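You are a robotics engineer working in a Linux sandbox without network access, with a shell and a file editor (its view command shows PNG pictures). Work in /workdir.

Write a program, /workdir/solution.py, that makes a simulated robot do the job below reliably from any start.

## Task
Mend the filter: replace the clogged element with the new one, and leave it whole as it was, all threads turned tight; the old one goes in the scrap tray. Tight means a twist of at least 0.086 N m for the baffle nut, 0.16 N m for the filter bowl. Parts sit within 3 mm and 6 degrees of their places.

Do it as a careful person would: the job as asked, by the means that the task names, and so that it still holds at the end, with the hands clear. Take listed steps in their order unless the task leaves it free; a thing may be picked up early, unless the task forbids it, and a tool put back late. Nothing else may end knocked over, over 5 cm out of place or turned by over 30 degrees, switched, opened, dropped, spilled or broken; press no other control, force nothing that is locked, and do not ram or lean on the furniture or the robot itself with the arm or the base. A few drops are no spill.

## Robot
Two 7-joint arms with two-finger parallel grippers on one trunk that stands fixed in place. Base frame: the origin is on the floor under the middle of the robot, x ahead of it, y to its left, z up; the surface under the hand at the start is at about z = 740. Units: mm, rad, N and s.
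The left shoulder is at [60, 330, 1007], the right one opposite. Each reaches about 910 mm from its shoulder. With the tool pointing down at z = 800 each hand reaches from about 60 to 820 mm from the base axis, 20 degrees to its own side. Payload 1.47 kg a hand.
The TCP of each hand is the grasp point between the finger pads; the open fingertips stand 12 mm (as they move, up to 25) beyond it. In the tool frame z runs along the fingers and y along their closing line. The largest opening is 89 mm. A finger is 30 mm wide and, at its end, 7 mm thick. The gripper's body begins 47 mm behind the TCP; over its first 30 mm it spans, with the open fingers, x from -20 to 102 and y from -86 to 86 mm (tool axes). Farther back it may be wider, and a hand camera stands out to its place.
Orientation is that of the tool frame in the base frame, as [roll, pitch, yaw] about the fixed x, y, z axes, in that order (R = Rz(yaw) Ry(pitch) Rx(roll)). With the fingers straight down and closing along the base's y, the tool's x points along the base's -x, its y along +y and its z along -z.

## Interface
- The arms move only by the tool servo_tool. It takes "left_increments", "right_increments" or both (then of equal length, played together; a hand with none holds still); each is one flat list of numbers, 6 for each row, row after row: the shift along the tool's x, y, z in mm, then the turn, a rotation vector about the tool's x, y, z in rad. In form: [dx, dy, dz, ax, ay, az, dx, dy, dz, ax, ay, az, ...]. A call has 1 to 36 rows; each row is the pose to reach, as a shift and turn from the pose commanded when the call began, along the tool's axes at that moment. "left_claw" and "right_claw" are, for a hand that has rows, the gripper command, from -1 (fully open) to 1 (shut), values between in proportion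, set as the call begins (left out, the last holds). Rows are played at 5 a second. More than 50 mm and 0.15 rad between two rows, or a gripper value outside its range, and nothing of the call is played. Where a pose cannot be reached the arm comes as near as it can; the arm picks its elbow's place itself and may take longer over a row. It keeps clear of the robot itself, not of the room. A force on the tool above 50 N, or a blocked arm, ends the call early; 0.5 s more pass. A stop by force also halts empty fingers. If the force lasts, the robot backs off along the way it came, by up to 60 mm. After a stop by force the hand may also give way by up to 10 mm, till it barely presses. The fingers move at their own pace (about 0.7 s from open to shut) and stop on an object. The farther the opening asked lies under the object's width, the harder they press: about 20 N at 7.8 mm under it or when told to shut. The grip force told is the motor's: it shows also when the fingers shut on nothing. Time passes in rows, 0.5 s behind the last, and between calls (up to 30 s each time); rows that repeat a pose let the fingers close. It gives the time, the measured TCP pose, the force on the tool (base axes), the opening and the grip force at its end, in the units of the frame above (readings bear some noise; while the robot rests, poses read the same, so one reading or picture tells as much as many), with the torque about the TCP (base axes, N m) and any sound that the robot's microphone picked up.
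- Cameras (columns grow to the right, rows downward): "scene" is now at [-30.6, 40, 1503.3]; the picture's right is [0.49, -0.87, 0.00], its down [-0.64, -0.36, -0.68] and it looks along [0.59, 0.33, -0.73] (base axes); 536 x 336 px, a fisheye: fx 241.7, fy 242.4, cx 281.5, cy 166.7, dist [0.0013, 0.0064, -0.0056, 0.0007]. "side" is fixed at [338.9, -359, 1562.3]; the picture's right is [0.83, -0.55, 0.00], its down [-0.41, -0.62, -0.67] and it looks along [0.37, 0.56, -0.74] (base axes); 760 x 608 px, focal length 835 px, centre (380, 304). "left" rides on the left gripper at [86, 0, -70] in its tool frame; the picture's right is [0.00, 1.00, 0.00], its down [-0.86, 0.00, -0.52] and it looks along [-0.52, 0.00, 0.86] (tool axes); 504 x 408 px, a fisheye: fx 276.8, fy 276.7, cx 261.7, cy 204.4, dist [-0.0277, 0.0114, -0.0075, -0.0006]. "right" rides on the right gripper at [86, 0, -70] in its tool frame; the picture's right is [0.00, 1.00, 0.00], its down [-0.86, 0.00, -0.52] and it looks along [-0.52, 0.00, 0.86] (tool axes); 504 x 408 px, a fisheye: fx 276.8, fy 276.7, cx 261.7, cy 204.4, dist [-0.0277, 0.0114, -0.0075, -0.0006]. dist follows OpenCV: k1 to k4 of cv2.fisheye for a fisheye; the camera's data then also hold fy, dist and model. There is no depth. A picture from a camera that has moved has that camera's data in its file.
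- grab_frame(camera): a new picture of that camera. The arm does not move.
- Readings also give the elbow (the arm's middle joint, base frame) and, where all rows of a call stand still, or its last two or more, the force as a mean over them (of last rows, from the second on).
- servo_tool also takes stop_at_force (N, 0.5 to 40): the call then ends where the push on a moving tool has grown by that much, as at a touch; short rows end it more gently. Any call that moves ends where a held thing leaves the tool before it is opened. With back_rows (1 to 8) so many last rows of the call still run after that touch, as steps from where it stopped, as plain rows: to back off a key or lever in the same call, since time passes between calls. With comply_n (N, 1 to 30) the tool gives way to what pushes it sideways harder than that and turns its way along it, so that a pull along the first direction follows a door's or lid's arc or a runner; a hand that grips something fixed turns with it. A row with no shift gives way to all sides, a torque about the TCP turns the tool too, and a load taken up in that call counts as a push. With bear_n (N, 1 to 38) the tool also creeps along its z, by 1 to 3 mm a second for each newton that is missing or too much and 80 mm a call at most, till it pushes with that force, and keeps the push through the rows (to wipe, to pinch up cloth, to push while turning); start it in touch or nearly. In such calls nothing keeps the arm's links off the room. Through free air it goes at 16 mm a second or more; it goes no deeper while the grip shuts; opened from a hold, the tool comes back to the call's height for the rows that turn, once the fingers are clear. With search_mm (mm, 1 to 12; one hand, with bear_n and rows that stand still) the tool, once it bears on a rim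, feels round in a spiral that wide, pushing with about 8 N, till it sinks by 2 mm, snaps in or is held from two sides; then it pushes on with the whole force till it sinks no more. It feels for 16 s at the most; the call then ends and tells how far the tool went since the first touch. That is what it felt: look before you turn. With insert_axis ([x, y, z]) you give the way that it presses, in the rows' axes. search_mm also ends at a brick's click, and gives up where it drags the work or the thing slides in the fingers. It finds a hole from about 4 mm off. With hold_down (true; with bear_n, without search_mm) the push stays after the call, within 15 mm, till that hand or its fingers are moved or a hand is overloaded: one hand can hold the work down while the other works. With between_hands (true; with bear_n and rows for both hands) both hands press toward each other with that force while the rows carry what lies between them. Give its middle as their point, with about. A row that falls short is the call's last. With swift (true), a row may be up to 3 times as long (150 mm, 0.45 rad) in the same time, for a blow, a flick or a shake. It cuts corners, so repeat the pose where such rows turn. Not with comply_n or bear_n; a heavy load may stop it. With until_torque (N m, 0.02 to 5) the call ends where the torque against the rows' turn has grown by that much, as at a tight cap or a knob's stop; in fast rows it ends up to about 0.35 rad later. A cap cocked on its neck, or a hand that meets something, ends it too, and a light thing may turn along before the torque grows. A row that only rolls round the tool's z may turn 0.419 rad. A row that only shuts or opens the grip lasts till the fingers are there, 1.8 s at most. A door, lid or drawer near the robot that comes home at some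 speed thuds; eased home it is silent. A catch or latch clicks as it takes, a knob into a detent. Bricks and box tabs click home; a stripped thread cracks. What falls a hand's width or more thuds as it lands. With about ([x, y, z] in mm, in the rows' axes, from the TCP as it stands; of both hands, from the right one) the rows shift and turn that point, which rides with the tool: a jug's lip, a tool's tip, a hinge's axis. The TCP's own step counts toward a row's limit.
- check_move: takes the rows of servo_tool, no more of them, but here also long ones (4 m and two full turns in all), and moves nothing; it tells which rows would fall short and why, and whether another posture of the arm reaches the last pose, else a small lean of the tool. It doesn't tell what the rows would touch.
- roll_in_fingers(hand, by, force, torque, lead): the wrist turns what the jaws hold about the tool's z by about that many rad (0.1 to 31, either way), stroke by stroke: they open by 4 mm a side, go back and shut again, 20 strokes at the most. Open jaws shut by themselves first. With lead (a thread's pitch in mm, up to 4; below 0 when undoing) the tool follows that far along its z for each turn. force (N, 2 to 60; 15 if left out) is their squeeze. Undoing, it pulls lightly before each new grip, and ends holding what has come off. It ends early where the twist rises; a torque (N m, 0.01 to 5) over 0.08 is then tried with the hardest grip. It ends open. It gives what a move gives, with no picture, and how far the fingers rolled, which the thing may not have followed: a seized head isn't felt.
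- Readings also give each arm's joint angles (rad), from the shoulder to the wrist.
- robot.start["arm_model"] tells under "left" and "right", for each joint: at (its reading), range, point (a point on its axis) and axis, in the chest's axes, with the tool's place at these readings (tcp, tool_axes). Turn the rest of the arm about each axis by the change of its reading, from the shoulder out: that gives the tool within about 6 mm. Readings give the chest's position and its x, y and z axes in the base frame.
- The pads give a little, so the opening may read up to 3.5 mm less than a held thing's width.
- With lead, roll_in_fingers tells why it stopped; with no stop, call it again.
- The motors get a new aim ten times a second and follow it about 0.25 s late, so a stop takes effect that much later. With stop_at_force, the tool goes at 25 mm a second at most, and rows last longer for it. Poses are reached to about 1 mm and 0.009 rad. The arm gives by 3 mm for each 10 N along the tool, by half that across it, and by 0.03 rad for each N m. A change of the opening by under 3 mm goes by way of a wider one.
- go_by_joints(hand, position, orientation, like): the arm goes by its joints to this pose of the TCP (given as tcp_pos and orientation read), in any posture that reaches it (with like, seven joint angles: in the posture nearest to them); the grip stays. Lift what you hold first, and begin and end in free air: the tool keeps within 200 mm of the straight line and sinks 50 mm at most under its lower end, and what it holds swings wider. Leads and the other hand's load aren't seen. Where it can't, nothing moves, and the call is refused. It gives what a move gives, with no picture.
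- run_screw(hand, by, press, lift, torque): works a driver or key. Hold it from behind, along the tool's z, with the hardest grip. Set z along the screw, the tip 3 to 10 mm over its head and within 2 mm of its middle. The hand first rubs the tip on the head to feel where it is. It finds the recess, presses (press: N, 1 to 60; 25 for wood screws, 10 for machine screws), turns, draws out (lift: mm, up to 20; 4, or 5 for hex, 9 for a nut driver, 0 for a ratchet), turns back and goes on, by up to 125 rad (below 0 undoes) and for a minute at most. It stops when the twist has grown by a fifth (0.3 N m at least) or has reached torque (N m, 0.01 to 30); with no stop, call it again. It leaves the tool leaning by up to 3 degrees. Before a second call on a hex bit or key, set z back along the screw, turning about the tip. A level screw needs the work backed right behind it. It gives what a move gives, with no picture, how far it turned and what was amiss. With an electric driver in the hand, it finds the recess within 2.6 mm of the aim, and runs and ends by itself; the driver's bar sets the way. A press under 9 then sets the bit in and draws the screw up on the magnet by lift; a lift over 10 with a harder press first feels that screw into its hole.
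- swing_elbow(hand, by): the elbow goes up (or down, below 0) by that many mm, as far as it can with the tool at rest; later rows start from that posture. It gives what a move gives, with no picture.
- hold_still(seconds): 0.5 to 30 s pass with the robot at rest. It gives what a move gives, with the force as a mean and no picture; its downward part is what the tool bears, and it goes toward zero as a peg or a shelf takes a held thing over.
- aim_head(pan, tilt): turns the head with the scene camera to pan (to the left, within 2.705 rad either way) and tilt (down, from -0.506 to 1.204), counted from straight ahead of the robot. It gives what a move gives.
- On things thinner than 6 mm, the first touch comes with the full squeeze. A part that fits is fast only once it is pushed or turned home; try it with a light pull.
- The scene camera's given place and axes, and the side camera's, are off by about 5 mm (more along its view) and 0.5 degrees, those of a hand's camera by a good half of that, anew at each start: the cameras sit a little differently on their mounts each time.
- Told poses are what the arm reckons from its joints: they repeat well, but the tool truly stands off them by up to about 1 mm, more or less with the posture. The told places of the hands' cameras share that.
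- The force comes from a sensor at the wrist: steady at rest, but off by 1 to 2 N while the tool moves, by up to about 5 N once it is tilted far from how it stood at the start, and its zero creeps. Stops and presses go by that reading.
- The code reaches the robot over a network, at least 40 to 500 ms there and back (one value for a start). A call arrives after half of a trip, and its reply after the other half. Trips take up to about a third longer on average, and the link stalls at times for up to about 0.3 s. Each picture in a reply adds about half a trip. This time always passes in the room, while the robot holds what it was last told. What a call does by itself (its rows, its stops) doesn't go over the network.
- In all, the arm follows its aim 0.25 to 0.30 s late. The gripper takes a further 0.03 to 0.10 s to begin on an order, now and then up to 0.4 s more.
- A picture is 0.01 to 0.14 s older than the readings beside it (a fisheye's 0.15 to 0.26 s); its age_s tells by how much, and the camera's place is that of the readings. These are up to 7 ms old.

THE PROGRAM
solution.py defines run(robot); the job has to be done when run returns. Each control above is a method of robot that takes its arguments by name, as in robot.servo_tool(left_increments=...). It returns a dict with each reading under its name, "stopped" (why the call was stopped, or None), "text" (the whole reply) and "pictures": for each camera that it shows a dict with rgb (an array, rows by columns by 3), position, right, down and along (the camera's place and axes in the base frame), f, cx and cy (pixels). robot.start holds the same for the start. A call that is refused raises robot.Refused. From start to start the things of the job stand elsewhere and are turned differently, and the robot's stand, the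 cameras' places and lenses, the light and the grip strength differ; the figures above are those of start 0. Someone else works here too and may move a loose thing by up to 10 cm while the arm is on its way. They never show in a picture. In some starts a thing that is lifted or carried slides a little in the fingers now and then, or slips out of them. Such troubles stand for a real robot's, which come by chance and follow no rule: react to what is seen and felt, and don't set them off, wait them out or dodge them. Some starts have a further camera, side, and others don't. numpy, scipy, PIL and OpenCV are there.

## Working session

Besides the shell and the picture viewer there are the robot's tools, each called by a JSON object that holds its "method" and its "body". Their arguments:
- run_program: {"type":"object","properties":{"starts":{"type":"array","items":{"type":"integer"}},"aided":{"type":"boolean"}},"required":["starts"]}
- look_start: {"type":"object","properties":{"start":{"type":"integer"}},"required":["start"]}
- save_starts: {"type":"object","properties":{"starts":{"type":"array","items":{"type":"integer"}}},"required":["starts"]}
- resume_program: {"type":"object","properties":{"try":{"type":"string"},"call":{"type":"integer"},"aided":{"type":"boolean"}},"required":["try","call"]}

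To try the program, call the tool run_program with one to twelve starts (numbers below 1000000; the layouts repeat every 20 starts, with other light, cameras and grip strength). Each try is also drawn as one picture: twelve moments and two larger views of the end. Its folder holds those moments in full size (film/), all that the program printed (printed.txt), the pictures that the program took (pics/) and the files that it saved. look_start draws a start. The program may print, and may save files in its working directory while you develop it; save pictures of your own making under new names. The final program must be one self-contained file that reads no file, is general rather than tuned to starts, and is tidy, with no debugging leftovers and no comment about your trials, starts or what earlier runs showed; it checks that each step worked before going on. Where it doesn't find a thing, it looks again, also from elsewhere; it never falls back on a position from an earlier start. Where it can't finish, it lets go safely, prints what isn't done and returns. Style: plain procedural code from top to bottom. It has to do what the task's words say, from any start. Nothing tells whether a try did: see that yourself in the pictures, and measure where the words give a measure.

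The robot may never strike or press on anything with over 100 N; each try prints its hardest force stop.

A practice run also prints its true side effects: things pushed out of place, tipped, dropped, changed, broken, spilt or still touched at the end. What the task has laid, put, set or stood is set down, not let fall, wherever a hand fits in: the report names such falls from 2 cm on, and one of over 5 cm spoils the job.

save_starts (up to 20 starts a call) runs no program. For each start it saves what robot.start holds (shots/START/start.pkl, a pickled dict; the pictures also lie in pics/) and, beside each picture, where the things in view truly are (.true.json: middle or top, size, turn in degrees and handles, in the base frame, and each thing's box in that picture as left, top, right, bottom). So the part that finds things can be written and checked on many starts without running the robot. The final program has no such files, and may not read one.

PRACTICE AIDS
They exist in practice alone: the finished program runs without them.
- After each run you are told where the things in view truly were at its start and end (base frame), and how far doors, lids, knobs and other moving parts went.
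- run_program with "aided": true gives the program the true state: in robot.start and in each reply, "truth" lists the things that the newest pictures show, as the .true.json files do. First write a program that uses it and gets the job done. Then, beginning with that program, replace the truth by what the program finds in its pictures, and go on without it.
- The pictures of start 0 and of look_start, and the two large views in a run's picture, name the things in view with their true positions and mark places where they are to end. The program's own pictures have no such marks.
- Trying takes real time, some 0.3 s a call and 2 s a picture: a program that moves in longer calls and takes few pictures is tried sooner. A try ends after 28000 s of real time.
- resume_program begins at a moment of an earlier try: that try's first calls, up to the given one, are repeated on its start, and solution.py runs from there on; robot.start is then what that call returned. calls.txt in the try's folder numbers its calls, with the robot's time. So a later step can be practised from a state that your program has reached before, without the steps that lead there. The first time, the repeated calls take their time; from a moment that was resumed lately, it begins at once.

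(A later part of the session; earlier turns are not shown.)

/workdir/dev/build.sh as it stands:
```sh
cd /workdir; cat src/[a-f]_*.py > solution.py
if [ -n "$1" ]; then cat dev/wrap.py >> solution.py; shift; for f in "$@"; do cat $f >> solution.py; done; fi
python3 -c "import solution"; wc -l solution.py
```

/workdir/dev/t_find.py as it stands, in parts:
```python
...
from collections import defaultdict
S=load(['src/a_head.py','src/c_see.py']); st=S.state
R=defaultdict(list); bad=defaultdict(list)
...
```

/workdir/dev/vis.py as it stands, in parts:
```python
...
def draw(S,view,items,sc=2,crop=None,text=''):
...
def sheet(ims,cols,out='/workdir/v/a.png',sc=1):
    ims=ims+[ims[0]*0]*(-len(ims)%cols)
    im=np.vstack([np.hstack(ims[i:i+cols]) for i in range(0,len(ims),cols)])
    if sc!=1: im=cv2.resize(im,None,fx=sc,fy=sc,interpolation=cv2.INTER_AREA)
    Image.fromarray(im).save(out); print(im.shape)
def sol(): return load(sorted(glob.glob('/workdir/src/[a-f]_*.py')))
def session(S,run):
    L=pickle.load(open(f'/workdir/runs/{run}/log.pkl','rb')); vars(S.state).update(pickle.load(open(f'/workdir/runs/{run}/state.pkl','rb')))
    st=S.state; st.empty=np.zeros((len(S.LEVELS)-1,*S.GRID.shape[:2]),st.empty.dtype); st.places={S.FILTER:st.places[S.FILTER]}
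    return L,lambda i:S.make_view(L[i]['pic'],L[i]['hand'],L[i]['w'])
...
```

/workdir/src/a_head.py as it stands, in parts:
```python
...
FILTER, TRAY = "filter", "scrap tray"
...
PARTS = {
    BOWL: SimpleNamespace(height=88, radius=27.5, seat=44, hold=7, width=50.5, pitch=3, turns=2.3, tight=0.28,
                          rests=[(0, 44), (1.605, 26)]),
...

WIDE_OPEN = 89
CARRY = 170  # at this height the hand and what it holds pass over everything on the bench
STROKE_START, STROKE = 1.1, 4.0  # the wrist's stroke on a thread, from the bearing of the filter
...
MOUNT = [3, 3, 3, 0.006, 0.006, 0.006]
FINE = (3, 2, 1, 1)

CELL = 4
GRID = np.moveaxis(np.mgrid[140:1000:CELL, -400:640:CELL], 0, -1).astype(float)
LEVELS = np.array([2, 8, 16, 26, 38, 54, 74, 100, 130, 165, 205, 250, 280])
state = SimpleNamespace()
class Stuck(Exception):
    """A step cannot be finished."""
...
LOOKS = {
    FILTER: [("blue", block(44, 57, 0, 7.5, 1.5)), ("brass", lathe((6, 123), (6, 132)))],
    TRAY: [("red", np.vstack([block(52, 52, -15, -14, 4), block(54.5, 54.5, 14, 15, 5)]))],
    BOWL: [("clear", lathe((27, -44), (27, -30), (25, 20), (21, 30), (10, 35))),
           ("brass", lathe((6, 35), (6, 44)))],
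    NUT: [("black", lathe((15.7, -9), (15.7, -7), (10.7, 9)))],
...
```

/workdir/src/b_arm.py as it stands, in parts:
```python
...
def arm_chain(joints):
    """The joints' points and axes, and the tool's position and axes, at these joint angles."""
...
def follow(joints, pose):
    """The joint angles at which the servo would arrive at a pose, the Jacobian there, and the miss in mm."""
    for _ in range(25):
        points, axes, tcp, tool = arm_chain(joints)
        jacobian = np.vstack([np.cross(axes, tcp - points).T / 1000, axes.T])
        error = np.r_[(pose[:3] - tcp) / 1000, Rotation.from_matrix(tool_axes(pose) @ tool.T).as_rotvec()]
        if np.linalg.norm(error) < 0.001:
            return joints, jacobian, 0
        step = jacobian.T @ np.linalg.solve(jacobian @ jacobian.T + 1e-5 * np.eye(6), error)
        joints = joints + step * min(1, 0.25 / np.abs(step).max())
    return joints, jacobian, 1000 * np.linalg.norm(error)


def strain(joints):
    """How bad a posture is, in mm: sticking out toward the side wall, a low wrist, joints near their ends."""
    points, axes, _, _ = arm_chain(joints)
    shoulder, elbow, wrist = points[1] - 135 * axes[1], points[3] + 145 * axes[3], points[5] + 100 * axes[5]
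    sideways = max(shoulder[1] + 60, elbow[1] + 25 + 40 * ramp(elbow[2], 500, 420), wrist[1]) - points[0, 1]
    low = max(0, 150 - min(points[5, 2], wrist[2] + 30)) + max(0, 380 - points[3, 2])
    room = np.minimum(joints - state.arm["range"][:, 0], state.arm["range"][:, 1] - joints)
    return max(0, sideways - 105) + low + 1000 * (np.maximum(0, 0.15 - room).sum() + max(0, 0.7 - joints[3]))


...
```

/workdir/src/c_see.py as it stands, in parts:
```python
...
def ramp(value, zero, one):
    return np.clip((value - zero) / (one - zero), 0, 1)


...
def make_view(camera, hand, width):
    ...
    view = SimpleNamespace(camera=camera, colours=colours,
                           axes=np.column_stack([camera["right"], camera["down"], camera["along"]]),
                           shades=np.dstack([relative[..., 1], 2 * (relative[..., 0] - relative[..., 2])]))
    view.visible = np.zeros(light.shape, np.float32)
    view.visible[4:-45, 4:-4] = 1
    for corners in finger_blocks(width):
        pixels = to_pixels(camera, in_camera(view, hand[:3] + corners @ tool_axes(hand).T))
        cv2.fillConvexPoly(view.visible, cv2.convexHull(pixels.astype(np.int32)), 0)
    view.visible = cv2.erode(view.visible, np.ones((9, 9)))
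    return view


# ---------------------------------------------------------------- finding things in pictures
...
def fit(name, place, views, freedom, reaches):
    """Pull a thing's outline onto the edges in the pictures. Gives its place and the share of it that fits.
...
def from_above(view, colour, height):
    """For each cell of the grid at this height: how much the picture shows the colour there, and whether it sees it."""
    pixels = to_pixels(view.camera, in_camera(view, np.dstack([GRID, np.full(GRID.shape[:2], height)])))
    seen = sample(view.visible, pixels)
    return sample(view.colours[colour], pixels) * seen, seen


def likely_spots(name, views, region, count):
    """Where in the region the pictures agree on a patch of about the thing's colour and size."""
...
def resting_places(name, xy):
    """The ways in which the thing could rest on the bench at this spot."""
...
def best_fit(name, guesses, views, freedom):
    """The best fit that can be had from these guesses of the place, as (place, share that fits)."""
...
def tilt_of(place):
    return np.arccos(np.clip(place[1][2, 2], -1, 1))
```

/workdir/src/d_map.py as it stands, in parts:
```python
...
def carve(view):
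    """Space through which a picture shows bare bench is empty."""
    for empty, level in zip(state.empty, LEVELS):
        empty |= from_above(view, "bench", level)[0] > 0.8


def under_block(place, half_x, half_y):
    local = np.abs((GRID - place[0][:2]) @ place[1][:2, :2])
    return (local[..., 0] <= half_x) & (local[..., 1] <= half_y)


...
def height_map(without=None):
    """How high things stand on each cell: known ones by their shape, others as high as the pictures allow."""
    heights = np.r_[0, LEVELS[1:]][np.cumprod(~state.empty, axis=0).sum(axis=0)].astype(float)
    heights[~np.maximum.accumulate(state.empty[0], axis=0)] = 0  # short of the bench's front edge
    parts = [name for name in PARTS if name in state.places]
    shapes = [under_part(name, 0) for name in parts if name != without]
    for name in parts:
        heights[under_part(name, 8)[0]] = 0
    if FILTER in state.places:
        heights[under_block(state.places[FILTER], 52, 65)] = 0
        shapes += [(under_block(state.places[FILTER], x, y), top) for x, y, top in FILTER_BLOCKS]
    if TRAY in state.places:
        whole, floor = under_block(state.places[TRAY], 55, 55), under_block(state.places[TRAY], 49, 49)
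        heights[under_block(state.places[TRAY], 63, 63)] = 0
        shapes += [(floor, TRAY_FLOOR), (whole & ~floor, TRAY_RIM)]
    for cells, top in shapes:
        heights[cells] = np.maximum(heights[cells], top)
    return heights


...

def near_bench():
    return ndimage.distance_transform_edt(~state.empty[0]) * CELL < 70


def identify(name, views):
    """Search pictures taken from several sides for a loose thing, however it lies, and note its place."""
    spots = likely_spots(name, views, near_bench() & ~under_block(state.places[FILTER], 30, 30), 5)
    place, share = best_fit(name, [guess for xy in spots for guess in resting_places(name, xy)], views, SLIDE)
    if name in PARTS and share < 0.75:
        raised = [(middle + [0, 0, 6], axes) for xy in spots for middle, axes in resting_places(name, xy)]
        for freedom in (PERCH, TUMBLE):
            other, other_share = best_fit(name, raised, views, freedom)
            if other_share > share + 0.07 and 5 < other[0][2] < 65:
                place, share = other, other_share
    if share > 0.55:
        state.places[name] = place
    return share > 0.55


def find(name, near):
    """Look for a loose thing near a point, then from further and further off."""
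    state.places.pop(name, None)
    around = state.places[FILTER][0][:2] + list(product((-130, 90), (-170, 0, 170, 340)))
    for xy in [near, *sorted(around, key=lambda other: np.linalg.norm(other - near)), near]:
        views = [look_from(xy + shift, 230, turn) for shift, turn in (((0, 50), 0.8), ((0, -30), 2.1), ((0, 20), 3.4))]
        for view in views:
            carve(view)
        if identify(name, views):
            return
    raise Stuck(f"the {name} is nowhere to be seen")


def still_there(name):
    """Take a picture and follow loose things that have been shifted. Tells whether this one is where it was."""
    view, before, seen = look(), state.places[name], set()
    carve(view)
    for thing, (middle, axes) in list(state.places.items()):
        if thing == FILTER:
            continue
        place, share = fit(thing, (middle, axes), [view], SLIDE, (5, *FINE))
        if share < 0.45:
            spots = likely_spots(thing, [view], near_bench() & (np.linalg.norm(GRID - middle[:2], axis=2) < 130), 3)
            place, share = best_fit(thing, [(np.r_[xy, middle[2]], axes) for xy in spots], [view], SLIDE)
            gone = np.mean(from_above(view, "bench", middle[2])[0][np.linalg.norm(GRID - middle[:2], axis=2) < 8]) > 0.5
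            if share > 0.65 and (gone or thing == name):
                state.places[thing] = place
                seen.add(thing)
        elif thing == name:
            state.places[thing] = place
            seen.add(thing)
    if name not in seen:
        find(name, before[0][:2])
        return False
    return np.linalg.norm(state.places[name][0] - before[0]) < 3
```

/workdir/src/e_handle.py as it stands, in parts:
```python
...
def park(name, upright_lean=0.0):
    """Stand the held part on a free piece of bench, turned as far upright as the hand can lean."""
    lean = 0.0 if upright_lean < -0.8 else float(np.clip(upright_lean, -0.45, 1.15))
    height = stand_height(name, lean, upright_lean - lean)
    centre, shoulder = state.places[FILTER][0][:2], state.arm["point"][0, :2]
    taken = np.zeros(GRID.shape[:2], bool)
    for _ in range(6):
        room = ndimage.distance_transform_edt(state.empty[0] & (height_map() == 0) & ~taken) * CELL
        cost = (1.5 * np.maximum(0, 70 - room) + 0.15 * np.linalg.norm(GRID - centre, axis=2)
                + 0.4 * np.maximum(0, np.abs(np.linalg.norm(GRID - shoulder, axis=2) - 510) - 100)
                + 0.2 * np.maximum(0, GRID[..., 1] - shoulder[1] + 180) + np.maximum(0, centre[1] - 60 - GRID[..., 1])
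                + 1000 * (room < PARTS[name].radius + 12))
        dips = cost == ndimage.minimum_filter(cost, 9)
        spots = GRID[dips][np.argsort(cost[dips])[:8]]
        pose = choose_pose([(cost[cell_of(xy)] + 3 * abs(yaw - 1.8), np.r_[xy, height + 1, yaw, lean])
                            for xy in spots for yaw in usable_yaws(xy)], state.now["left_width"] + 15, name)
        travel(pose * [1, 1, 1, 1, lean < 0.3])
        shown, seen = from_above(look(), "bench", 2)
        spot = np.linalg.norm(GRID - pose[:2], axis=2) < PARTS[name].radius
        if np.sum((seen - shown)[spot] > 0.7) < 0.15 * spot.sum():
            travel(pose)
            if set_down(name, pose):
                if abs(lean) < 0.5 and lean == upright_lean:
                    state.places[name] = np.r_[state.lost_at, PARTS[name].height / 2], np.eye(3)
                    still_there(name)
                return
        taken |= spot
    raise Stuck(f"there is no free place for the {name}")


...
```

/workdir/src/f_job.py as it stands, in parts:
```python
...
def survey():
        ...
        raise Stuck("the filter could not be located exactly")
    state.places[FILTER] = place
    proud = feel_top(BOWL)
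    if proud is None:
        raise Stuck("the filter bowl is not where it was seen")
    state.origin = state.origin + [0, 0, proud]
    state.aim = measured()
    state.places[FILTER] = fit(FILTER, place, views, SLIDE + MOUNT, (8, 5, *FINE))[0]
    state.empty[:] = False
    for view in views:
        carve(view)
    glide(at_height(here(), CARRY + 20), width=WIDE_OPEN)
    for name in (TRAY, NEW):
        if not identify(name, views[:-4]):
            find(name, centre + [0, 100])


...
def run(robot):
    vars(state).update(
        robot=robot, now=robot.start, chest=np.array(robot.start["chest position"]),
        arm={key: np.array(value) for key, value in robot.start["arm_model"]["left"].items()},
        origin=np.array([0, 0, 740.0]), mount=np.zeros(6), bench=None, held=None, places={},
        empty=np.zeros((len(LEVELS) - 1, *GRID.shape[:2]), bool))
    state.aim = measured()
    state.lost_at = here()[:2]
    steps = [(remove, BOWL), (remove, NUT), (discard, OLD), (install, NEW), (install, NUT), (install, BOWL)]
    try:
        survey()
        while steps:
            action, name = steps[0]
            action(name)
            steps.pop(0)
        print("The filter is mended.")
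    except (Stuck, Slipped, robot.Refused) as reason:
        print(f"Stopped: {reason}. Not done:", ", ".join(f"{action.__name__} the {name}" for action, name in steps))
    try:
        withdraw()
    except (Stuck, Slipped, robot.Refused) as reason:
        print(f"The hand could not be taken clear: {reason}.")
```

```bash
cd /workdir; cat > dev/ed.py <<'E'
def sub(f,a,b):
    p='/workdir/src/'+f; s=open(p).read(); assert s.count(a)==1,(f,s.count(a),a); open(p,'w').write(s.replace(a,b))
E
python3 - <<'E'
import sys; sys.path.insert(0,'dev')
from ed import sub
sub('a_head.py','-400:640:CELL','-400:700:CELL')
sub('a_head.py','tight=0.28','tight=0.25')
sub('a_head.py','''WIDE_OPEN = 89
''','''SHELF = 100  # the arm keeps this far from the side wall, which carries a shelf and hooks
WIDE_OPEN = 89
''')
sub('b_arm.py','''    points, axes, _, _ = arm_chain(joints)
    shoulder, elbow, wrist = points[1] - 135 * axes[1], points[3] + 145 * axes[3], points[5] + 100 * axes[5]
    sideways = max(shoulder[1] + 60, elbow[1] + 25 + 40 * ramp(elbow[2], 500, 420), wrist[1]) - points[0, 1]
''','''    points, axes, tcp, tool = arm_chain(joints)
    shoulder, elbow, wrist = points[1] - 135 * axes[1], points[3] + 145 * axes[3], points[5] + 100 * axes[5]
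    arm_out = max(shoulder[1] + 60, elbow[1] + 25 + 40 * ramp(elbow[2], 500, 420))
    hand_out = max(wrist[1], tcp[1] - 280 * tool[1, 2] + 65)
    sideways = np.maximum(0, np.array([arm_out, hand_out]) - state.wall + SHELF) @ [1, 8]
''')
sub('b_arm.py','return max(0, sideways - 105) + low','return sideways + low')
sub('c_see.py','''    view.visible = cv2.erode(view.visible, np.ones((9, 9)))
''','''    view.visible = cv2.erode(view.visible, np.ones((9, 9)))
    patches = ndimage.label(colours["bench"] > 0.7)[0]
    colours["bench"] *= (patches > 0) & (np.bincount(patches.ravel())[patches] > 1500)
''')
sub('d_map.py','''def under_block(''','''def find_bench_edges(views):
    """The front edge and the side wall are the longest straight borders of the bench's colour."""
    shown, seen = np.sum([from_above(view, "bench", 0) for view in views], axis=0)
    along_y, along_x = (ndimage.gaussian_filter1d(np.mean(shown / (seen + 0.5), axis), 1.5, order=1) for axis in (0, 1))
    state.front, state.wall = GRID[along_x.argmax(), along_y.argmin()]


def on_bench():
    return (GRID[..., 0] > state.front + 6) & (GRID[..., 1] < state.wall - 6)


def under_block(''')
sub('d_map.py','''    heights[~np.maximum.accumulate(state.empty[0], axis=0)] = 0  # short of the bench's front edge
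''','''    heights[GRID[..., 0] < state.front + 6] = 0
    heights[GRID[..., 1] > state.wall] = LEVELS[-1]
''')
sub('d_map.py','''def near_bench():
    return ndimage.distance_transform_edt(~state.empty[0]) * CELL < 70
''','''def open_bench():
    """Where a loose thing can be: on the bench, and not inside something tall."""
    return on_bench() & ndimage.minimum_filter(state.empty[-3], 7) & ~under_block(state.places[FILTER], 30, 30)
''')
sub('d_map.py','near_bench() & ~under_block(state.places[FILTER], 30, 30), 5)','open_bench(), 6)')
sub('d_map.py','near_bench() & (np','open_bench() & (np')
sub('d_map.py','''however it lies, and note its place."""''','''however it lies. Gives (place, share that fits)."""''')
sub('d_map.py','''    if share > 0.55:
        state.places[name] = place
    return share > 0.55
''','''    return place, share
''')
sub('d_map.py','''def find(name, near):
    """Look for a loose thing near a point, then from further and further off."""
    state.places.pop(name, None)
''','''def find(name, near):
    """Look for a loose thing near a point, then further and further off till it is plainly seen."""
    state.places.pop(name, None)
    place, share = None, 0.45
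''')
sub('d_map.py','''        if identify(name, views):
            return
    raise Stuck(f"the {name} is nowhere to be seen")
''','''        place, share = max((place, share), identify(name, views), key=lambda found: found[1])
        if share > PLAIN:
            break
    if place is None:
        raise Stuck(f"the {name} is nowhere to be seen")
    state.places[name] = place
''')
sub('a_head.py','''FINE = (3, 2, 1, 1)
''','''FINE = (3, 2, 1, 1)
PLAIN = 0.62  # with this share of its outline on edges, a thing is plainly seen
''')
sub('e_handle.py','state.empty[0] & (height_map() == 0)','on_bench() & (height_map() == 0)')
sub('f_job.py','''    state.empty[:] = False
''','''    state.empty[:] = False
    find_bench_edges(views)
''')
sub('f_job.py','''        if not identify(name, views[:-4]):
            find(name, centre + [0, 100])
''','''        state.places[name], share = identify(name, views[:-4])
        if share < PLAIN:
            find(name, state.places[name][0][:2] if share > 0.35 else centre + [0, 100])
''')
sub('f_job.py','bench=None, held=None, places={},','front=400, wall=535, bench=None, held=None, places={},')
E
cat > dev/t_id.py <<'E'
import sys; sys.path.insert(0,'dev')
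from vis import *
S=sol()
for run in sys.argv[1:]:
    run=run.split('/')[-1]
    L,V=session(S,run); n=[i for i,e in enumerate(L) if S.FILTER not in e['places']][-1]+1; vs=[V(i) for i in range(n)]; S.find_bench_edges(vs)
    for v in vs: S.carve(v)
    f=S.state.places[S.FILTER][0]; o=f'{run} front {S.state.front-f[0]:.0f} wall {S.state.wall-f[1]:.0f}'
    for name in(S.TRAY,S.NEW):
        t=np.array(L[n-1]['truth'][name]['centre'])-[0,0,740]; t0=time.time()
        sp=S.likely_spots(name,vs[:-4],S.open_bench(),6); k=[i for i,p in enumerate(sp) if np.linalg.norm(p-t[:2])<25]
        p,sh=S.identify(name,vs[:-4]); S.state.places[name]=p; dt=time.time()-t0
        fs=[S.best_fit(name,S.resting_places(name,p),vs[:-4],S.SLIDE)[1] for i,p in enumerate(sp) if i not in k]
        o+=f' | rank {k} share {sh:.2f} err {np.round(p[0]-t,1)} tilt {S.tilt_of(p):.1f} false {max(fs,default=0):.2f} {dt:.0f}s'
    print(o,[round(S.fit(S.NEW,p,[v],S.SLIDE,S.FINE)[1],2) for v in vs])
E
python3 dev/t_id.py runs/01[01]_*
```

```text
010_start0 front -240 wall 547 | rank [0] share 0.89 err [-0.5 -0.6  0. ] tilt 0.0 false 0.29 0s | rank [0] share 0.88 err [-0.4 -0.   0. ] tilt 0.0 false 0.42 1s [0.91, 0.89, 0.86, 0.9, 0.91, 0.79, 0.93, 0.94]
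011_start11 front -240 wall 546 | rank [0] share 0.86 err [-0.4 -0.9  0. ] tilt 0.0 false 0.18 0s | rank [0] share 0.73 err [-0.5 -0.3  0. ] tilt 0.0 false 0.47 2s [0.55, 0.75, 0.89, 0.88, 0.72, 0.71, 0.88, 0.8]
011_start13 front -240 wall 544 | rank [0] share 0.83 err [-0.5 -2.1  0. ] tilt 0.0 false 0.00 0s | rank [3] share 0.90 err [ 0.8 -0.6  0. ] tilt 0.0 false 0.41 1s [0.92, 0.9, 0.89, 0.95, 0.0, 0.0, 0.0, 0.91]
011_start14 front -237 wall 545 | rank [0] share 0.85 err [-0.3  1.9  0. ] tilt 0.0 false 0.20 0s | rank [0] share 0.86 err [-0.1 -0.7  0. ] tilt 0.0 false 0.33 1s [0.84, 0.81, 0.89, 0.93, 0.8, 0.0, 0.91, 0.88]
011_start16 front -240 wall 546 | rank [0] share 0.88 err [ 0.4 -0.1  0. ] tilt 0.0 false 0.00 0s | rank [1] share 0.65 err [0.2 0.3 0. ] tilt 0.0 false 0.50 2s [0.73, 0.0, 0.73, 0.53, 0.53, 0.12, 0.63, 0.76]
011_start2 front -240 wall 546 | rank [0] share 0.84 err [-0.4  0.1  0. ] tilt 0.0 false 0.22 0s | rank [0] share 0.75 err [-0.2 -0.3  0. ] tilt 0.0 false 0.38 2s [0.62, 0.6, 0.89, 0.92, 0.62, 0.8, 0.92, 0.61]
```

```bash
cd /workdir && sed -i 's/open_bench(), 6)/open_bench(), 8)/' src/d_map.py && sh dev/build.sh dev
```

```text
1137 solution.py
```

{"method": "run_program", "body": {"starts": [22,21,23,32,35,37], "aided": true}}

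```text
start 22: the program ran to its end; ended at 650 s after 319 calls; force stops 0; side effects: none; picture: runs/012_start22/film.png
truly, at the start (base frame, mm): new element middle [640.0, -1.0, 757.0], turned 135.0 degrees; baffle nut middle [548.0, -10.0, 827.0], turned -90.0 degrees; filter bowl middle [548.0, -10.0, 828.0], turned -90.0 degrees; clogged element middle [548.0, -10.0, 801.0], turned -90.0 degrees; scrap tray top [623.0, 165.0, 744.0], turned -77.0 degrees; ejector plate middle [393.0, -223.0, 772.0], turned -90.0 degrees; scrap tray middle [623.0, 165.0, 755.0], turned -77.0 degrees; spares tray middle [478.0, 150.0, 746.0], turned -90.0 degrees; core plate middle [508.0, -213.0, 749.0], turned -90.0 degrees; cavity plate middle [623.0, -213.0, 751.0], turned -90.0 degrees
truly, at the end (base frame, mm): new element middle [548.0, -10.0, 801.0], turned 15.0 degrees; baffle nut middle [548.0, -10.0, 827.0], turned -4.0 degrees; filter bowl middle [548.0, -10.0, 828.0], turned 134.0 degrees; clogged element middle [622.0, 164.0, 761.0], turned -25.0 degrees; scrap tray top [623.0, 165.0, 744.0], turned -77.0 degrees; spares tray middle [478.0, 150.0, 746.0], turned -90.0 degrees; scrap tray middle [623.0, 165.0, 755.0], turned -77.0 degrees; core plate middle [508.0, -213.0, 749.0], turned -90.0 degrees; cavity plate middle [623.0, -213.0, 751.0], turned -90.0 degrees; ejector plate middle [393.0, -223.0, 772.0], turned -90.0 degrees; leaflet middle [877.0, 56.0, 873.0], turned -81.0 degrees; spacer block middle [393.0, -623.0, 757.0], turned -90.0 degrees
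['The filter is mended.'] calls 319 pics 24 {'out': 438, 'F': 5} -1.09 0.3 -0.2 1.23 moved(scrap t) moved(scrap t) 1.03 M0.25 0.4 M0.25 0.7

start 21: the program ran to its end; ended at 688 s after 316 calls; force stops 0; side effects: none; picture: runs/012_start21/film.png
truly, at the start (base frame, mm): new element middle [465.0, 55.0, 757.0], turned 52.0 degrees; baffle nut middle [548.0, -10.0, 827.0], turned -90.0 degrees; filter bowl middle [548.0, -10.0, 828.0], turned -90.0 degrees; clogged element middle [548.0, -10.0, 801.0], turned -90.0 degrees; scrap tray top [639.0, 139.0, 744.0], turned -62.0 degrees; ejector plate middle [393.0, -223.0, 772.0], turned -90.0 degrees; core plate middle [508.0, -213.0, 749.0], turned -90.0 degrees; cavity plate middle [623.0, -213.0, 751.0], turned -90.0 degrees; spares tray middle [478.0, 150.0, 746.0], turned -90.0 degrees
truly, at the end (base frame, mm): new element middle [465.0, 55.0, 757.0], turned 52.0 degrees; baffle nut middle [384.0, 56.0, 749.0], turned 90.0 degrees; filter bowl middle [432.0, -28.0, 784.0], turned -44.0 degrees; clogged element middle [638.0, 139.0, 761.0], turned -39.0 degrees; scrap tray top [639.0, 139.0, 744.0], turned -62.0 degrees; spares tray middle [478.0, 150.0, 746.0], turned -90.0 degrees; scrap tray middle [639.0, 139.0, 755.0], turned -62.0 degrees; ejector plate middle [393.0, -223.0, 772.0], turned -90.0 degrees; core plate middle [508.0, -213.0, 749.0], turned -90.0 degrees; cavity plate middle [623.0, -213.0, 751.0], turned -90.0 degrees; spacer block middle [393.0, -623.0, 757.0], turned -90.0 degrees
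['Stopped: the new element could not be gripped. Not done: install the new element, install the baffle nut, install the filter bowl'] calls 316 pics 65 {'out': 460, 'F': 6} -0.49 -0.1 -0.2 0.33 find(new element) moved(new ele) find(new element) moved(new ele) find(new element) moved(new ele) find(new element) moved(new ele) find(new element) moved(new ele) find(new element) moved(new ele) find(new element) moved(new ele) find(new element) moved(new ele) find(new element) moved(new ele) find(new element) moved(new ele)

start 23: the program ran to its end; ended at 589 s after 304 calls; force stops 0; side effects: none; picture: runs/012_start23/film.png
truly, at the start (base frame, mm): new element middle [446.0, -36.0, 757.0], turned -135.0 degrees; baffle nut middle [548.0, -10.0, 827.0], turned -90.0 degrees; filter bowl middle [548.0, -10.0, 828.0], turned -90.0 degrees; clogged element middle [548.0, -10.0, 801.0], turned -90.0 degrees; scrap tray top [609.0, 180.0, 744.0], turned -82.0 degrees; core plate middle [508.0, -213.0, 749.0], turned -90.0 degrees; ejector plate middle [393.0, -223.0, 772.0], turned -90.0 degrees; cavity plate middle [623.0, -213.0, 751.0], turned -90.0 degrees; spares tray middle [478.0, 150.0, 746.0], turned -90.0 degrees; scrap tray middle [609.0, 180.0, 755.0], turned -82.0 degrees
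truly, at the end (base frame, mm): new element middle [549.0, -10.0, 801.0], turned 130.0 degrees; baffle nut middle [548.0, -10.0, 827.0], turned 50.0 degrees; filter bowl middle [548.0, -10.0, 828.0], turned 149.0 degrees; clogged element middle [609.0, 178.0, 761.0], turned -25.0 degrees; scrap tray top [609.0, 180.0, 744.0], turned -82.0 degrees; spares tray middle [478.0, 150.0, 746.0], turned -90.0 degrees; scrap tray middle [609.0, 180.0, 755.0], turned -82.0 degrees; core plate middle [508.0, -213.0, 749.0], turned -90.0 degrees; leaflet middle [805.0, 95.0, 873.0], turned -90.0 degrees; cavity plate middle [623.0, -213.0, 751.0], turned -90.0 degrees; ejector plate middle [393.0, -223.0, 772.0], turned -90.0 degrees; spacer block middle [393.0, -623.0, 757.0], turned -90.0 degrees
['The filter is mended.'] calls 304 pics 21 {'out': 441, 'F': 6} 0.61 0.3 0.2 0.83 0.53 M0.19 -0.0 M0.27 0.2

start 32: the program ran to its end; ended at 620 s after 315 calls; force stops 0; side effects: none; picture: runs/012_start32/film.png
truly, at the start (base frame, mm): new element middle [575.0, 368.0, 757.0], turned -15.0 degrees; baffle nut middle [648.0, 90.0, 827.0], turned -90.0 degrees; filter bowl middle [648.0, 90.0, 828.0], turned -90.0 degrees; clogged element middle [648.0, 90.0, 801.0], turned -90.0 degrees; scrap tray top [718.0, 257.0, 744.0], turned -101.0 degrees; ejector plate middle [493.0, -123.0, 772.0], turned -90.0 degrees; spares tray middle [578.0, 250.0, 746.0], turned -90.0 degrees; core plate middle [608.0, -113.0, 749.0], turned -90.0 degrees; scrap tray middle [718.0, 257.0, 755.0], turned -101.0 degrees
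truly, at the end (base frame, mm): new element middle [648.0, 90.0, 801.0], turned -53.0 degrees; baffle nut middle [648.0, 90.0, 827.0], turned 13.0 degrees; filter bowl middle [648.0, 90.0, 828.0], turned 122.0 degrees; clogged element middle [718.0, 256.0, 761.0], turned -52.0 degrees; scrap tray top [718.0, 257.0, 744.0], turned -101.0 degrees; spares tray middle [578.0, 250.0, 746.0], turned -90.0 degrees; scrap tray middle [718.0, 257.0, 755.0], turned -101.0 degrees; core plate middle [608.0, -113.0, 749.0], turned -90.0 degrees; cavity plate middle [723.0, -113.0, 751.0], turned -90.0 degrees; ejector plate middle [493.0, -123.0, 772.0], turned -90.0 degrees; leaflet middle [967.0, 214.0, 873.0], turned -109.0 degrees; spacer block middle [493.0, -523.0, 757.0], turned -90.0 degrees; spacer block middle [493.0, -593.0, 757.0], turned -90.0 degrees
['The filter is mended.'] calls 315 pics 21 {'out': 451, 'F': 9} -0.39 0.2 -0.0 0.63 0.73 M0.16 -0.1 M0.26 0.2

start 35: the program ran to its end; ended at 624 s after 303 calls; force stops 0; side effects: none; picture: runs/012_start35/film.png
truly, at the start (base frame, mm): new element middle [356.0, 351.0, 757.0], turned 63.0 degrees; baffle nut middle [448.0, 90.0, 827.0], turned -90.0 degrees; filter bowl middle [448.0, 90.0, 828.0], turned -90.0 degrees; clogged element middle [448.0, 90.0, 801.0], turned -90.0 degrees; scrap tray top [501.0, 281.0, 744.0], turned -94.0 degrees; cavity plate middle [523.0, -113.0, 751.0], turned -90.0 degrees; core plate middle [408.0, -113.0, 749.0], turned -90.0 degrees; ejector plate middle [293.0, -123.0, 772.0], turned -90.0 degrees; scrap tray middle [501.0, 281.0, 755.0], turned -94.0 degrees; spares tray middle [378.0, 250.0, 746.0], turned -90.0 degrees
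truly, at the end (base frame, mm): new element middle [448.0, 90.0, 801.0], turned 17.0 degrees; baffle nut middle [448.0, 90.0, 827.0], turned 4.0 degrees; filter bowl middle [448.0, 90.0, 828.0], turned 141.0 degrees; clogged element middle [500.0, 281.0, 761.0], turned -42.0 degrees; scrap tray top [501.0, 281.0, 744.0], turned -94.0 degrees; spares tray middle [378.0, 250.0, 746.0], turned -90.0 degrees; scrap tray middle [501.0, 281.0, 755.0], turned -94.0 degrees; core plate middle [408.0, -113.0, 749.0], turned -90.0 degrees; cavity plate middle [523.0, -113.0, 751.0], turned -90.0 degrees; ejector plate middle [293.0, -123.0, 772.0], turned -90.0 degrees; spacer block middle [293.0, -523.0, 757.0], turned -90.0 degrees; leaflet middle [757.0, 247.0, 873.0], turned -79.0 degrees; spacer block middle [293.0, -593.0, 757.0], turned -90.0 degrees; pin holder middle [508.0, -583.0, 754.0], turned -90.0 degrees
['The filter is mended.'] calls 303 pics 21 {'out': 528, 'F': 7} -0.19 -0.1 -0.0 0.53 0.43 M0.19 -0.2 M0.27 0.1

start 37: the program ran to its end; ended at 634 s after 329 calls; force stops 0; side effects: none; picture: runs/012_start37/film.png
truly, at the start (base frame, mm): new element middle [553.0, 117.0, 757.0], turned 93.0 degrees; baffle nut middle [648.0, 90.0, 827.0], turned -90.0 degrees; filter bowl middle [648.0, 90.0, 828.0], turned -90.0 degrees; clogged element middle [648.0, 90.0, 801.0], turned -90.0 degrees; scrap tray top [726.0, 236.0, 744.0], turned -102.0 degrees; spares tray middle [578.0, 250.0, 746.0], turned -90.0 degrees; ejector plate middle [493.0, -123.0, 772.0], turned -90.0 degrees; core plate middle [608.0, -113.0, 749.0], turned -90.0 degrees
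truly, at the end (base frame, mm): new element middle [649.0, 91.0, 801.0], turned -94.0 degrees; baffle nut middle [648.0, 90.0, 827.0], turned 9.0 degrees; filter bowl middle [648.0, 90.0, 828.0], turned 139.0 degrees; clogged element middle [726.0, 236.0, 761.0], turned -54.0 degrees; scrap tray top [726.0, 236.0, 744.0], turned -102.0 degrees; scrap tray middle [726.0, 236.0, 755.0], turned -102.0 degrees; spares tray middle [578.0, 250.0, 746.0], turned -90.0 degrees; core plate middle [608.0, -113.0, 749.0], turned -90.0 degrees; cavity plate middle [723.0, -113.0, 751.0], turned -90.0 degrees; leaflet middle [948.0, 170.0, 873.0], turned -91.0 degrees; ejector plate middle [493.0, -123.0, 772.0], turned -90.0 degrees; spacer block middle [493.0, -523.0, 757.0], turned -90.0 degrees; spacer block middle [493.0, -593.0, 757.0], turned -90.0 degrees
['The filter is mended.'] calls 329 pics 26 {'out': 465, 'F': 7} -0.49 0.4 0.0 0.33 find(new element) moved(new ele) 0.73 M0.22 -0.1 M0.28 0.4
```

```bash
cd /workdir && grep -n -m1 -A42 "> install new" runs/012_start21/log.txt | grep -v "servo\|go_by\|travel" | cut -c1-150; grep -n -m1 -A32 "> install new" runs/012_start37/log.txt | grep -v "servo\|go_by\|travel" | cut -c1-150
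```

```text
322:> install new element
323- > fetch new element
324-  > pick_up new element
325-   > plan_grip new element
326-   < plan_grip [464.92, 53.5, 39.0, 4.7, 0.0] 
331-   > still_there new element
332-    #178 PIC 15 [('new', [465, 55, 757], 0), ('baf', [384, 56, 749], 0), ('fil', [432, -28, 784], 0), ('clo', [638, 139, 761], 0), ('scr', [639, 1
333-   < still_there True 
335-   > still_there new element
336-    #180 PIC 16 [('new', [465, 55, 757], 0), ('baf', [384, 56, 749], 0), ('fil', [432, -28, 784], 0), ('clo', [638, 139, 761], 0), ('scr', [639, 1
337-    > best_fit scrap tray [1] [1] [6]
338-    < best_fit (([637.82, 137.77, 15.0], '..'), 0.36) 0.0
339-    > best_fit new element [3] [1] [6]
340-    < best_fit (([444.03, -35.21, 17.0], '..'), 0.38) 0.0
341-    > best_fit filter bowl [3] [1] [6]
342-    < best_fit (([432.44, -22.68, 44.0], '..'), 0.16) 0.0
343-    > best_fit clogged element [3] [1] [6]
344-    < best_fit (([579.56, 155.79, 21.0], '..'), 0.12) 0.0
345-    > find new element [465.07, 53.94]
351-     #185 PIC 17 [('new', [465, 55, 757], 0), ('baf', [384, 56, 749], 0), ('fil', [432, -28, 784], 0), ('clo', [638, 139, 761], 0), ('scr', [639, 
354-     #187 PIC 18 [('new', [465, 55, 757], 0), ('baf', [384, 56, 749], 0), ('fil', [432, -28, 784], 0), ('clo', [638, 139, 761], 0), ('scr', [639, 
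357-     #189 PIC 19 [('new', [465, 55, 757], 0), ('baf', [384, 56, 749], 0), ('fil', [432, -28, 784], 0), ('clo', [638, 139, 761], 0), ('scr', [639, 
358-     > identify new element [3]
359-      > best_fit new element [88] [3] [6]
360-      < best_fit (([465.06, 53.93, 17.0], '..'), 0.84) 0.0
361-     < identify (([465.06, 53.93, 17.0], '..'), 0.84) 
362-   < still_there False 
363-   > plan_grip new element
364-   < plan_grip [465.06, 53.93, 39.0, 4.7, 0.0] 
334:> install new element
335- > fetch new element
336-  > pick_up new element
337-   > plan_grip new element
338-   < plan_grip [553.16, 117.04, 39.0, 5.09, 0.0] 
343-   > still_there new element
344-    #186 PIC 15 [('new', [553, 117, 757], 0), ('baf', [480, 155, 749], 0), ('fil', [532, 36, 784], 0), ('clo', [726, 236, 761], 0), ('scr', [726, 
345-    > best_fit filter bowl [3] [1] [6]
346-    < best_fit (([532.55, 37.26, 44.0], '..'), 0.3) 0.0
347-   < still_there True 
349-   > still_there new element
350-    #188 PIC 16 [('new', [553, 117, 757], 0), ('baf', [480, 155, 749], 0), ('fil', [532, 36, 784], 0), ('clo', [726, 236, 761], 0), ('scr', [726, 
351-    > best_fit scrap tray [1] [1] [6]
352-    < best_fit (([688.0, 200.0, 15.0], '..'), 0.0) 0.0
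353-    > best_fit new element [3] [1] [6]
354-    < best_fit (([559.86, 97.4, 17.0], '..'), 0.24) 0.0
355-    > best_fit filter bowl [3] [1] [6]
356-    < best_fit (([546.82, 98.18, 44.0], '..'), 0.14) 0.0
357-    > best_fit clogged element [1] [1] [6]
358-    < best_fit (([649.01, 227.96, 21.0], '..'), 0.02) 0.0
359-    > find new element [553.1, 117.0]
365-     #193 PIC 17 [('new', [553, 117, 757], 0), ('baf', [480, 155, 749], 0), ('fil', [532, 36, 784], 0), ('clo', [726, 236, 761], 0), ('scr', [726,
```

```bash
cd /workdir && cat > dev/t_p.py <<'E'
# t_p.py NAME run:i ...   picture with outline at the true place + its colour class
import sys; sys.path.insert(0,'dev')
from vis import *
S=sol(); name=getattr(S,sys.argv[1]); a=[];b=[]
for x in sys.argv[2:]:
    run,i=x.split(':'); i=int(i); L,V=session(S,run); v=V(i)
    p=L[i]['places'].get(name) or (np.array(L[i]['truth'][name]['centre'])-[0,0,740],np.eye(3))
    q,sh=S.fit(name,p,[v],S.SLIDE,(5,*S.FINE))
    a.append(draw(S,v,[(name,q)],sc=1,text=f'{x} {sh:.2f}')); b.append((np.dstack([v.colours[S.LOOKS[name][0][0]]]*2+[v.colours['bench']*.5])*255).astype('u1'))
sheet(a+b,len(a),sc=min(1,3.2/len(a)))
E
python3 dev/t_p.py NEW 012_start21:15 012_start21:16 012_start37:15 012_start37:16
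```

```text
(653, 1613, 3)
```

View /workdir/v/a.png

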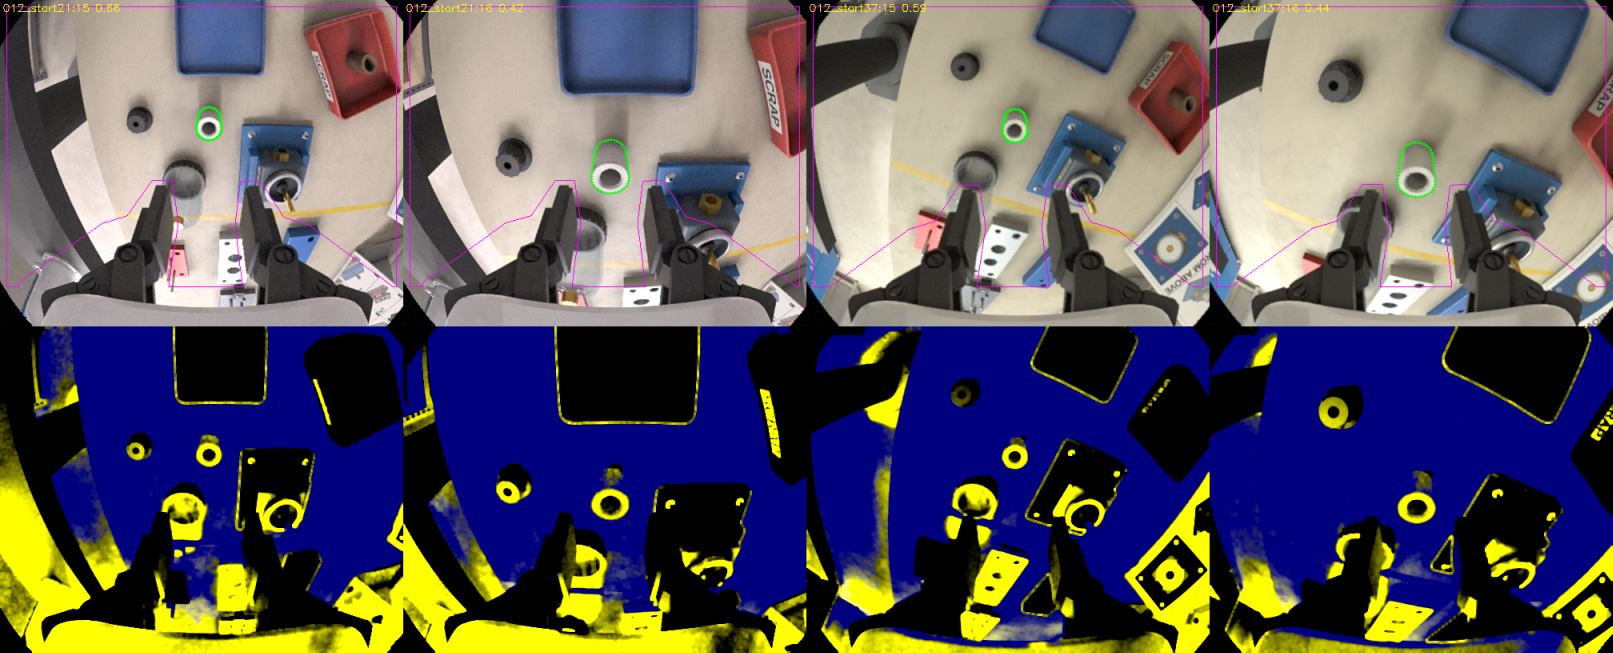

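```bash
cd /workdir && cat > dev/t_all.py <<'E'
# shares of single-view fits at true places over all logged pictures; cross shares between parts
import sys; sys.path.insert(0,'dev')
from vis import *
S=sol(); R={}; X={}
for run in sys.argv[1:]:
    run=run.split('/')[-1]; L,V=session(S,run)
    for i,e in enumerate(L[:27]):
        v=None
        for name in S.PARTS:
            if name not in e['places'] or name not in e['truth']: continue
            t=np.array(e['truth'][name]['centre'])-[0,0,740]
            if np.linalg.norm(t[:2]-e['hand'][:2])>25 or t[2]>50: continue
            v=v or V(i); q,sh=S.fit(name,e['places'][name],[v],S.SLIDE,(5,*S.FINE))
            R.setdefault(name,[]).append((round(sh,2),round(float(np.linalg.norm(q[0]-t)),1),f'{run}:{i}'))
            for o in S.PARTS:
                if o!=name and e['hand'][2]>150: X.setdefault((o,name),[]).append(round(S.best_fit(o,S.resting_places(o,t[:2]),[v],S.SLIDE)[1],2))
for n,r in R.items(): r.sort(); print(n,len(r),'median',r[len(r)//2][0],r[:6],'maxerr',max(r,key=lambda x:x[1]))
for k,x in X.items(): print('model',k[0][:5],'on',k[1][:5],np.median(x),max(x),end=' | ')
E
python3 dev/t_all.py runs/01[012]_*; python3 - <<'E'
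import sys; sys.path.insert(0,'dev')
from vis import *
S=sol(); L,V=session(S,'012_start21'); im=(cv2.GaussianBlur(L[16]['pic']['rgb'].astype(float),(0,0),1)+8)/S.state.bench; l=np.log(im)
print(); print(l[192,232:286:3,1]); print((l[...,0]-l[...,2])[192,232:286:3]); print(l[170:225:3,138,1]); print((l[...,0]-l[...,2])[170:225:3,138])
E
```

```text
filter bowl 27 median 0.87 [(0.79, 0.2, '012_start37:25'), (0.8, 0.5, '012_start22:23'), (0.81, 0.8, '012_start32:20'), (0.82, 1.1, '011_start13:20'), (0.83, 0.1, '012_start37:9'), (0.83, 0.2, '012_start37:24')] maxerr (0.89, 1.5, '012_start23:9')
baffle nut 29 median 0.96 [(0.82, 0.3, '011_start11:22'), (0.87, 0.8, '012_start21:11'), (0.91, 0.3, '012_start22:21'), (0.91, 0.9, '012_start37:23'), (0.92, 0.2, '011_start11:11'), (0.92, 0.4, '011_start13:18')] maxerr (0.92, 1.7, '010_start0:18')
clogged element 11 median 0.83 [(0.75, 0.6, '012_start32:14'), (0.79, 1.1, '011_start14:14'), (0.8, 0.8, '011_start11:14'), (0.8, 1.0, '011_start2:20'), (0.82, 0.2, '011_start13:14'), (0.83, 0.8, '012_start23:14')] maxerr (0.79, 1.1, '011_start14:14')
new element 32 median 0.79 [(0.39, 0.6, '012_start21:21'), (0.39, 0.6, '012_start21:26'), (0.42, 0.8, '012_start21:16'), (0.44, 0.3, '012_start37:16'), (0.5, 0.7, '011_start14:20'), (0.59, 0.1, '012_start37:15')] maxerr (0.73, 2.0, '012_start22:19')
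model baffl on filte 0.35 0.39 | model clogg on filte 0.0 0.0 | model new e on filte 0.28 0.34 | model filte on baffl 0.07500000000000001 0.31 | model clogg on baffl 0.0 0.0 | model new e on baffl 0.01 0.17 | model filte on clogg 0.02 0.04 | model baffl on clogg 0.15 0.22 | model new e on clogg 0.0 0.0 | model filte on new e 0.08 0.32 | model baffl on new e 0.25 0.33 | model clogg on new e 0.0 0.0 | 
[-0.02 -0.08 -0.1  -0.22 -0.28 -0.29 -0.29 -0.29 -0.29 -0.33 -0.34 -0.34 -0.35 -0.38 -0.37 -0.36 -0.16 -0.06]
[-0.04 -0.05 -0.06 -0.06 -0.07 -0.08 -0.08 -0.09 -0.08 -0.09 -0.08 -0.09 -0.08 -0.07 -0.08 -0.06 -0.05 -0.05]
[-0.72 -1.49 -1.83 -2.   -1.89 -1.76 -1.71 -1.55 -1.48 -0.85 -0.58 -0.55 -0.54 -0.54 -0.53 -0.51 -0.5   0.    0.2 ]
[ 0.01  0.05 -0.13 -0.19 -0.06 -0.07 -0.1  -0.09 -0.12 -0.17 -0.17 -0.17 -0.16 -0.17 -0.17 -0.17 -0.15 -0.06 -0.03]
```

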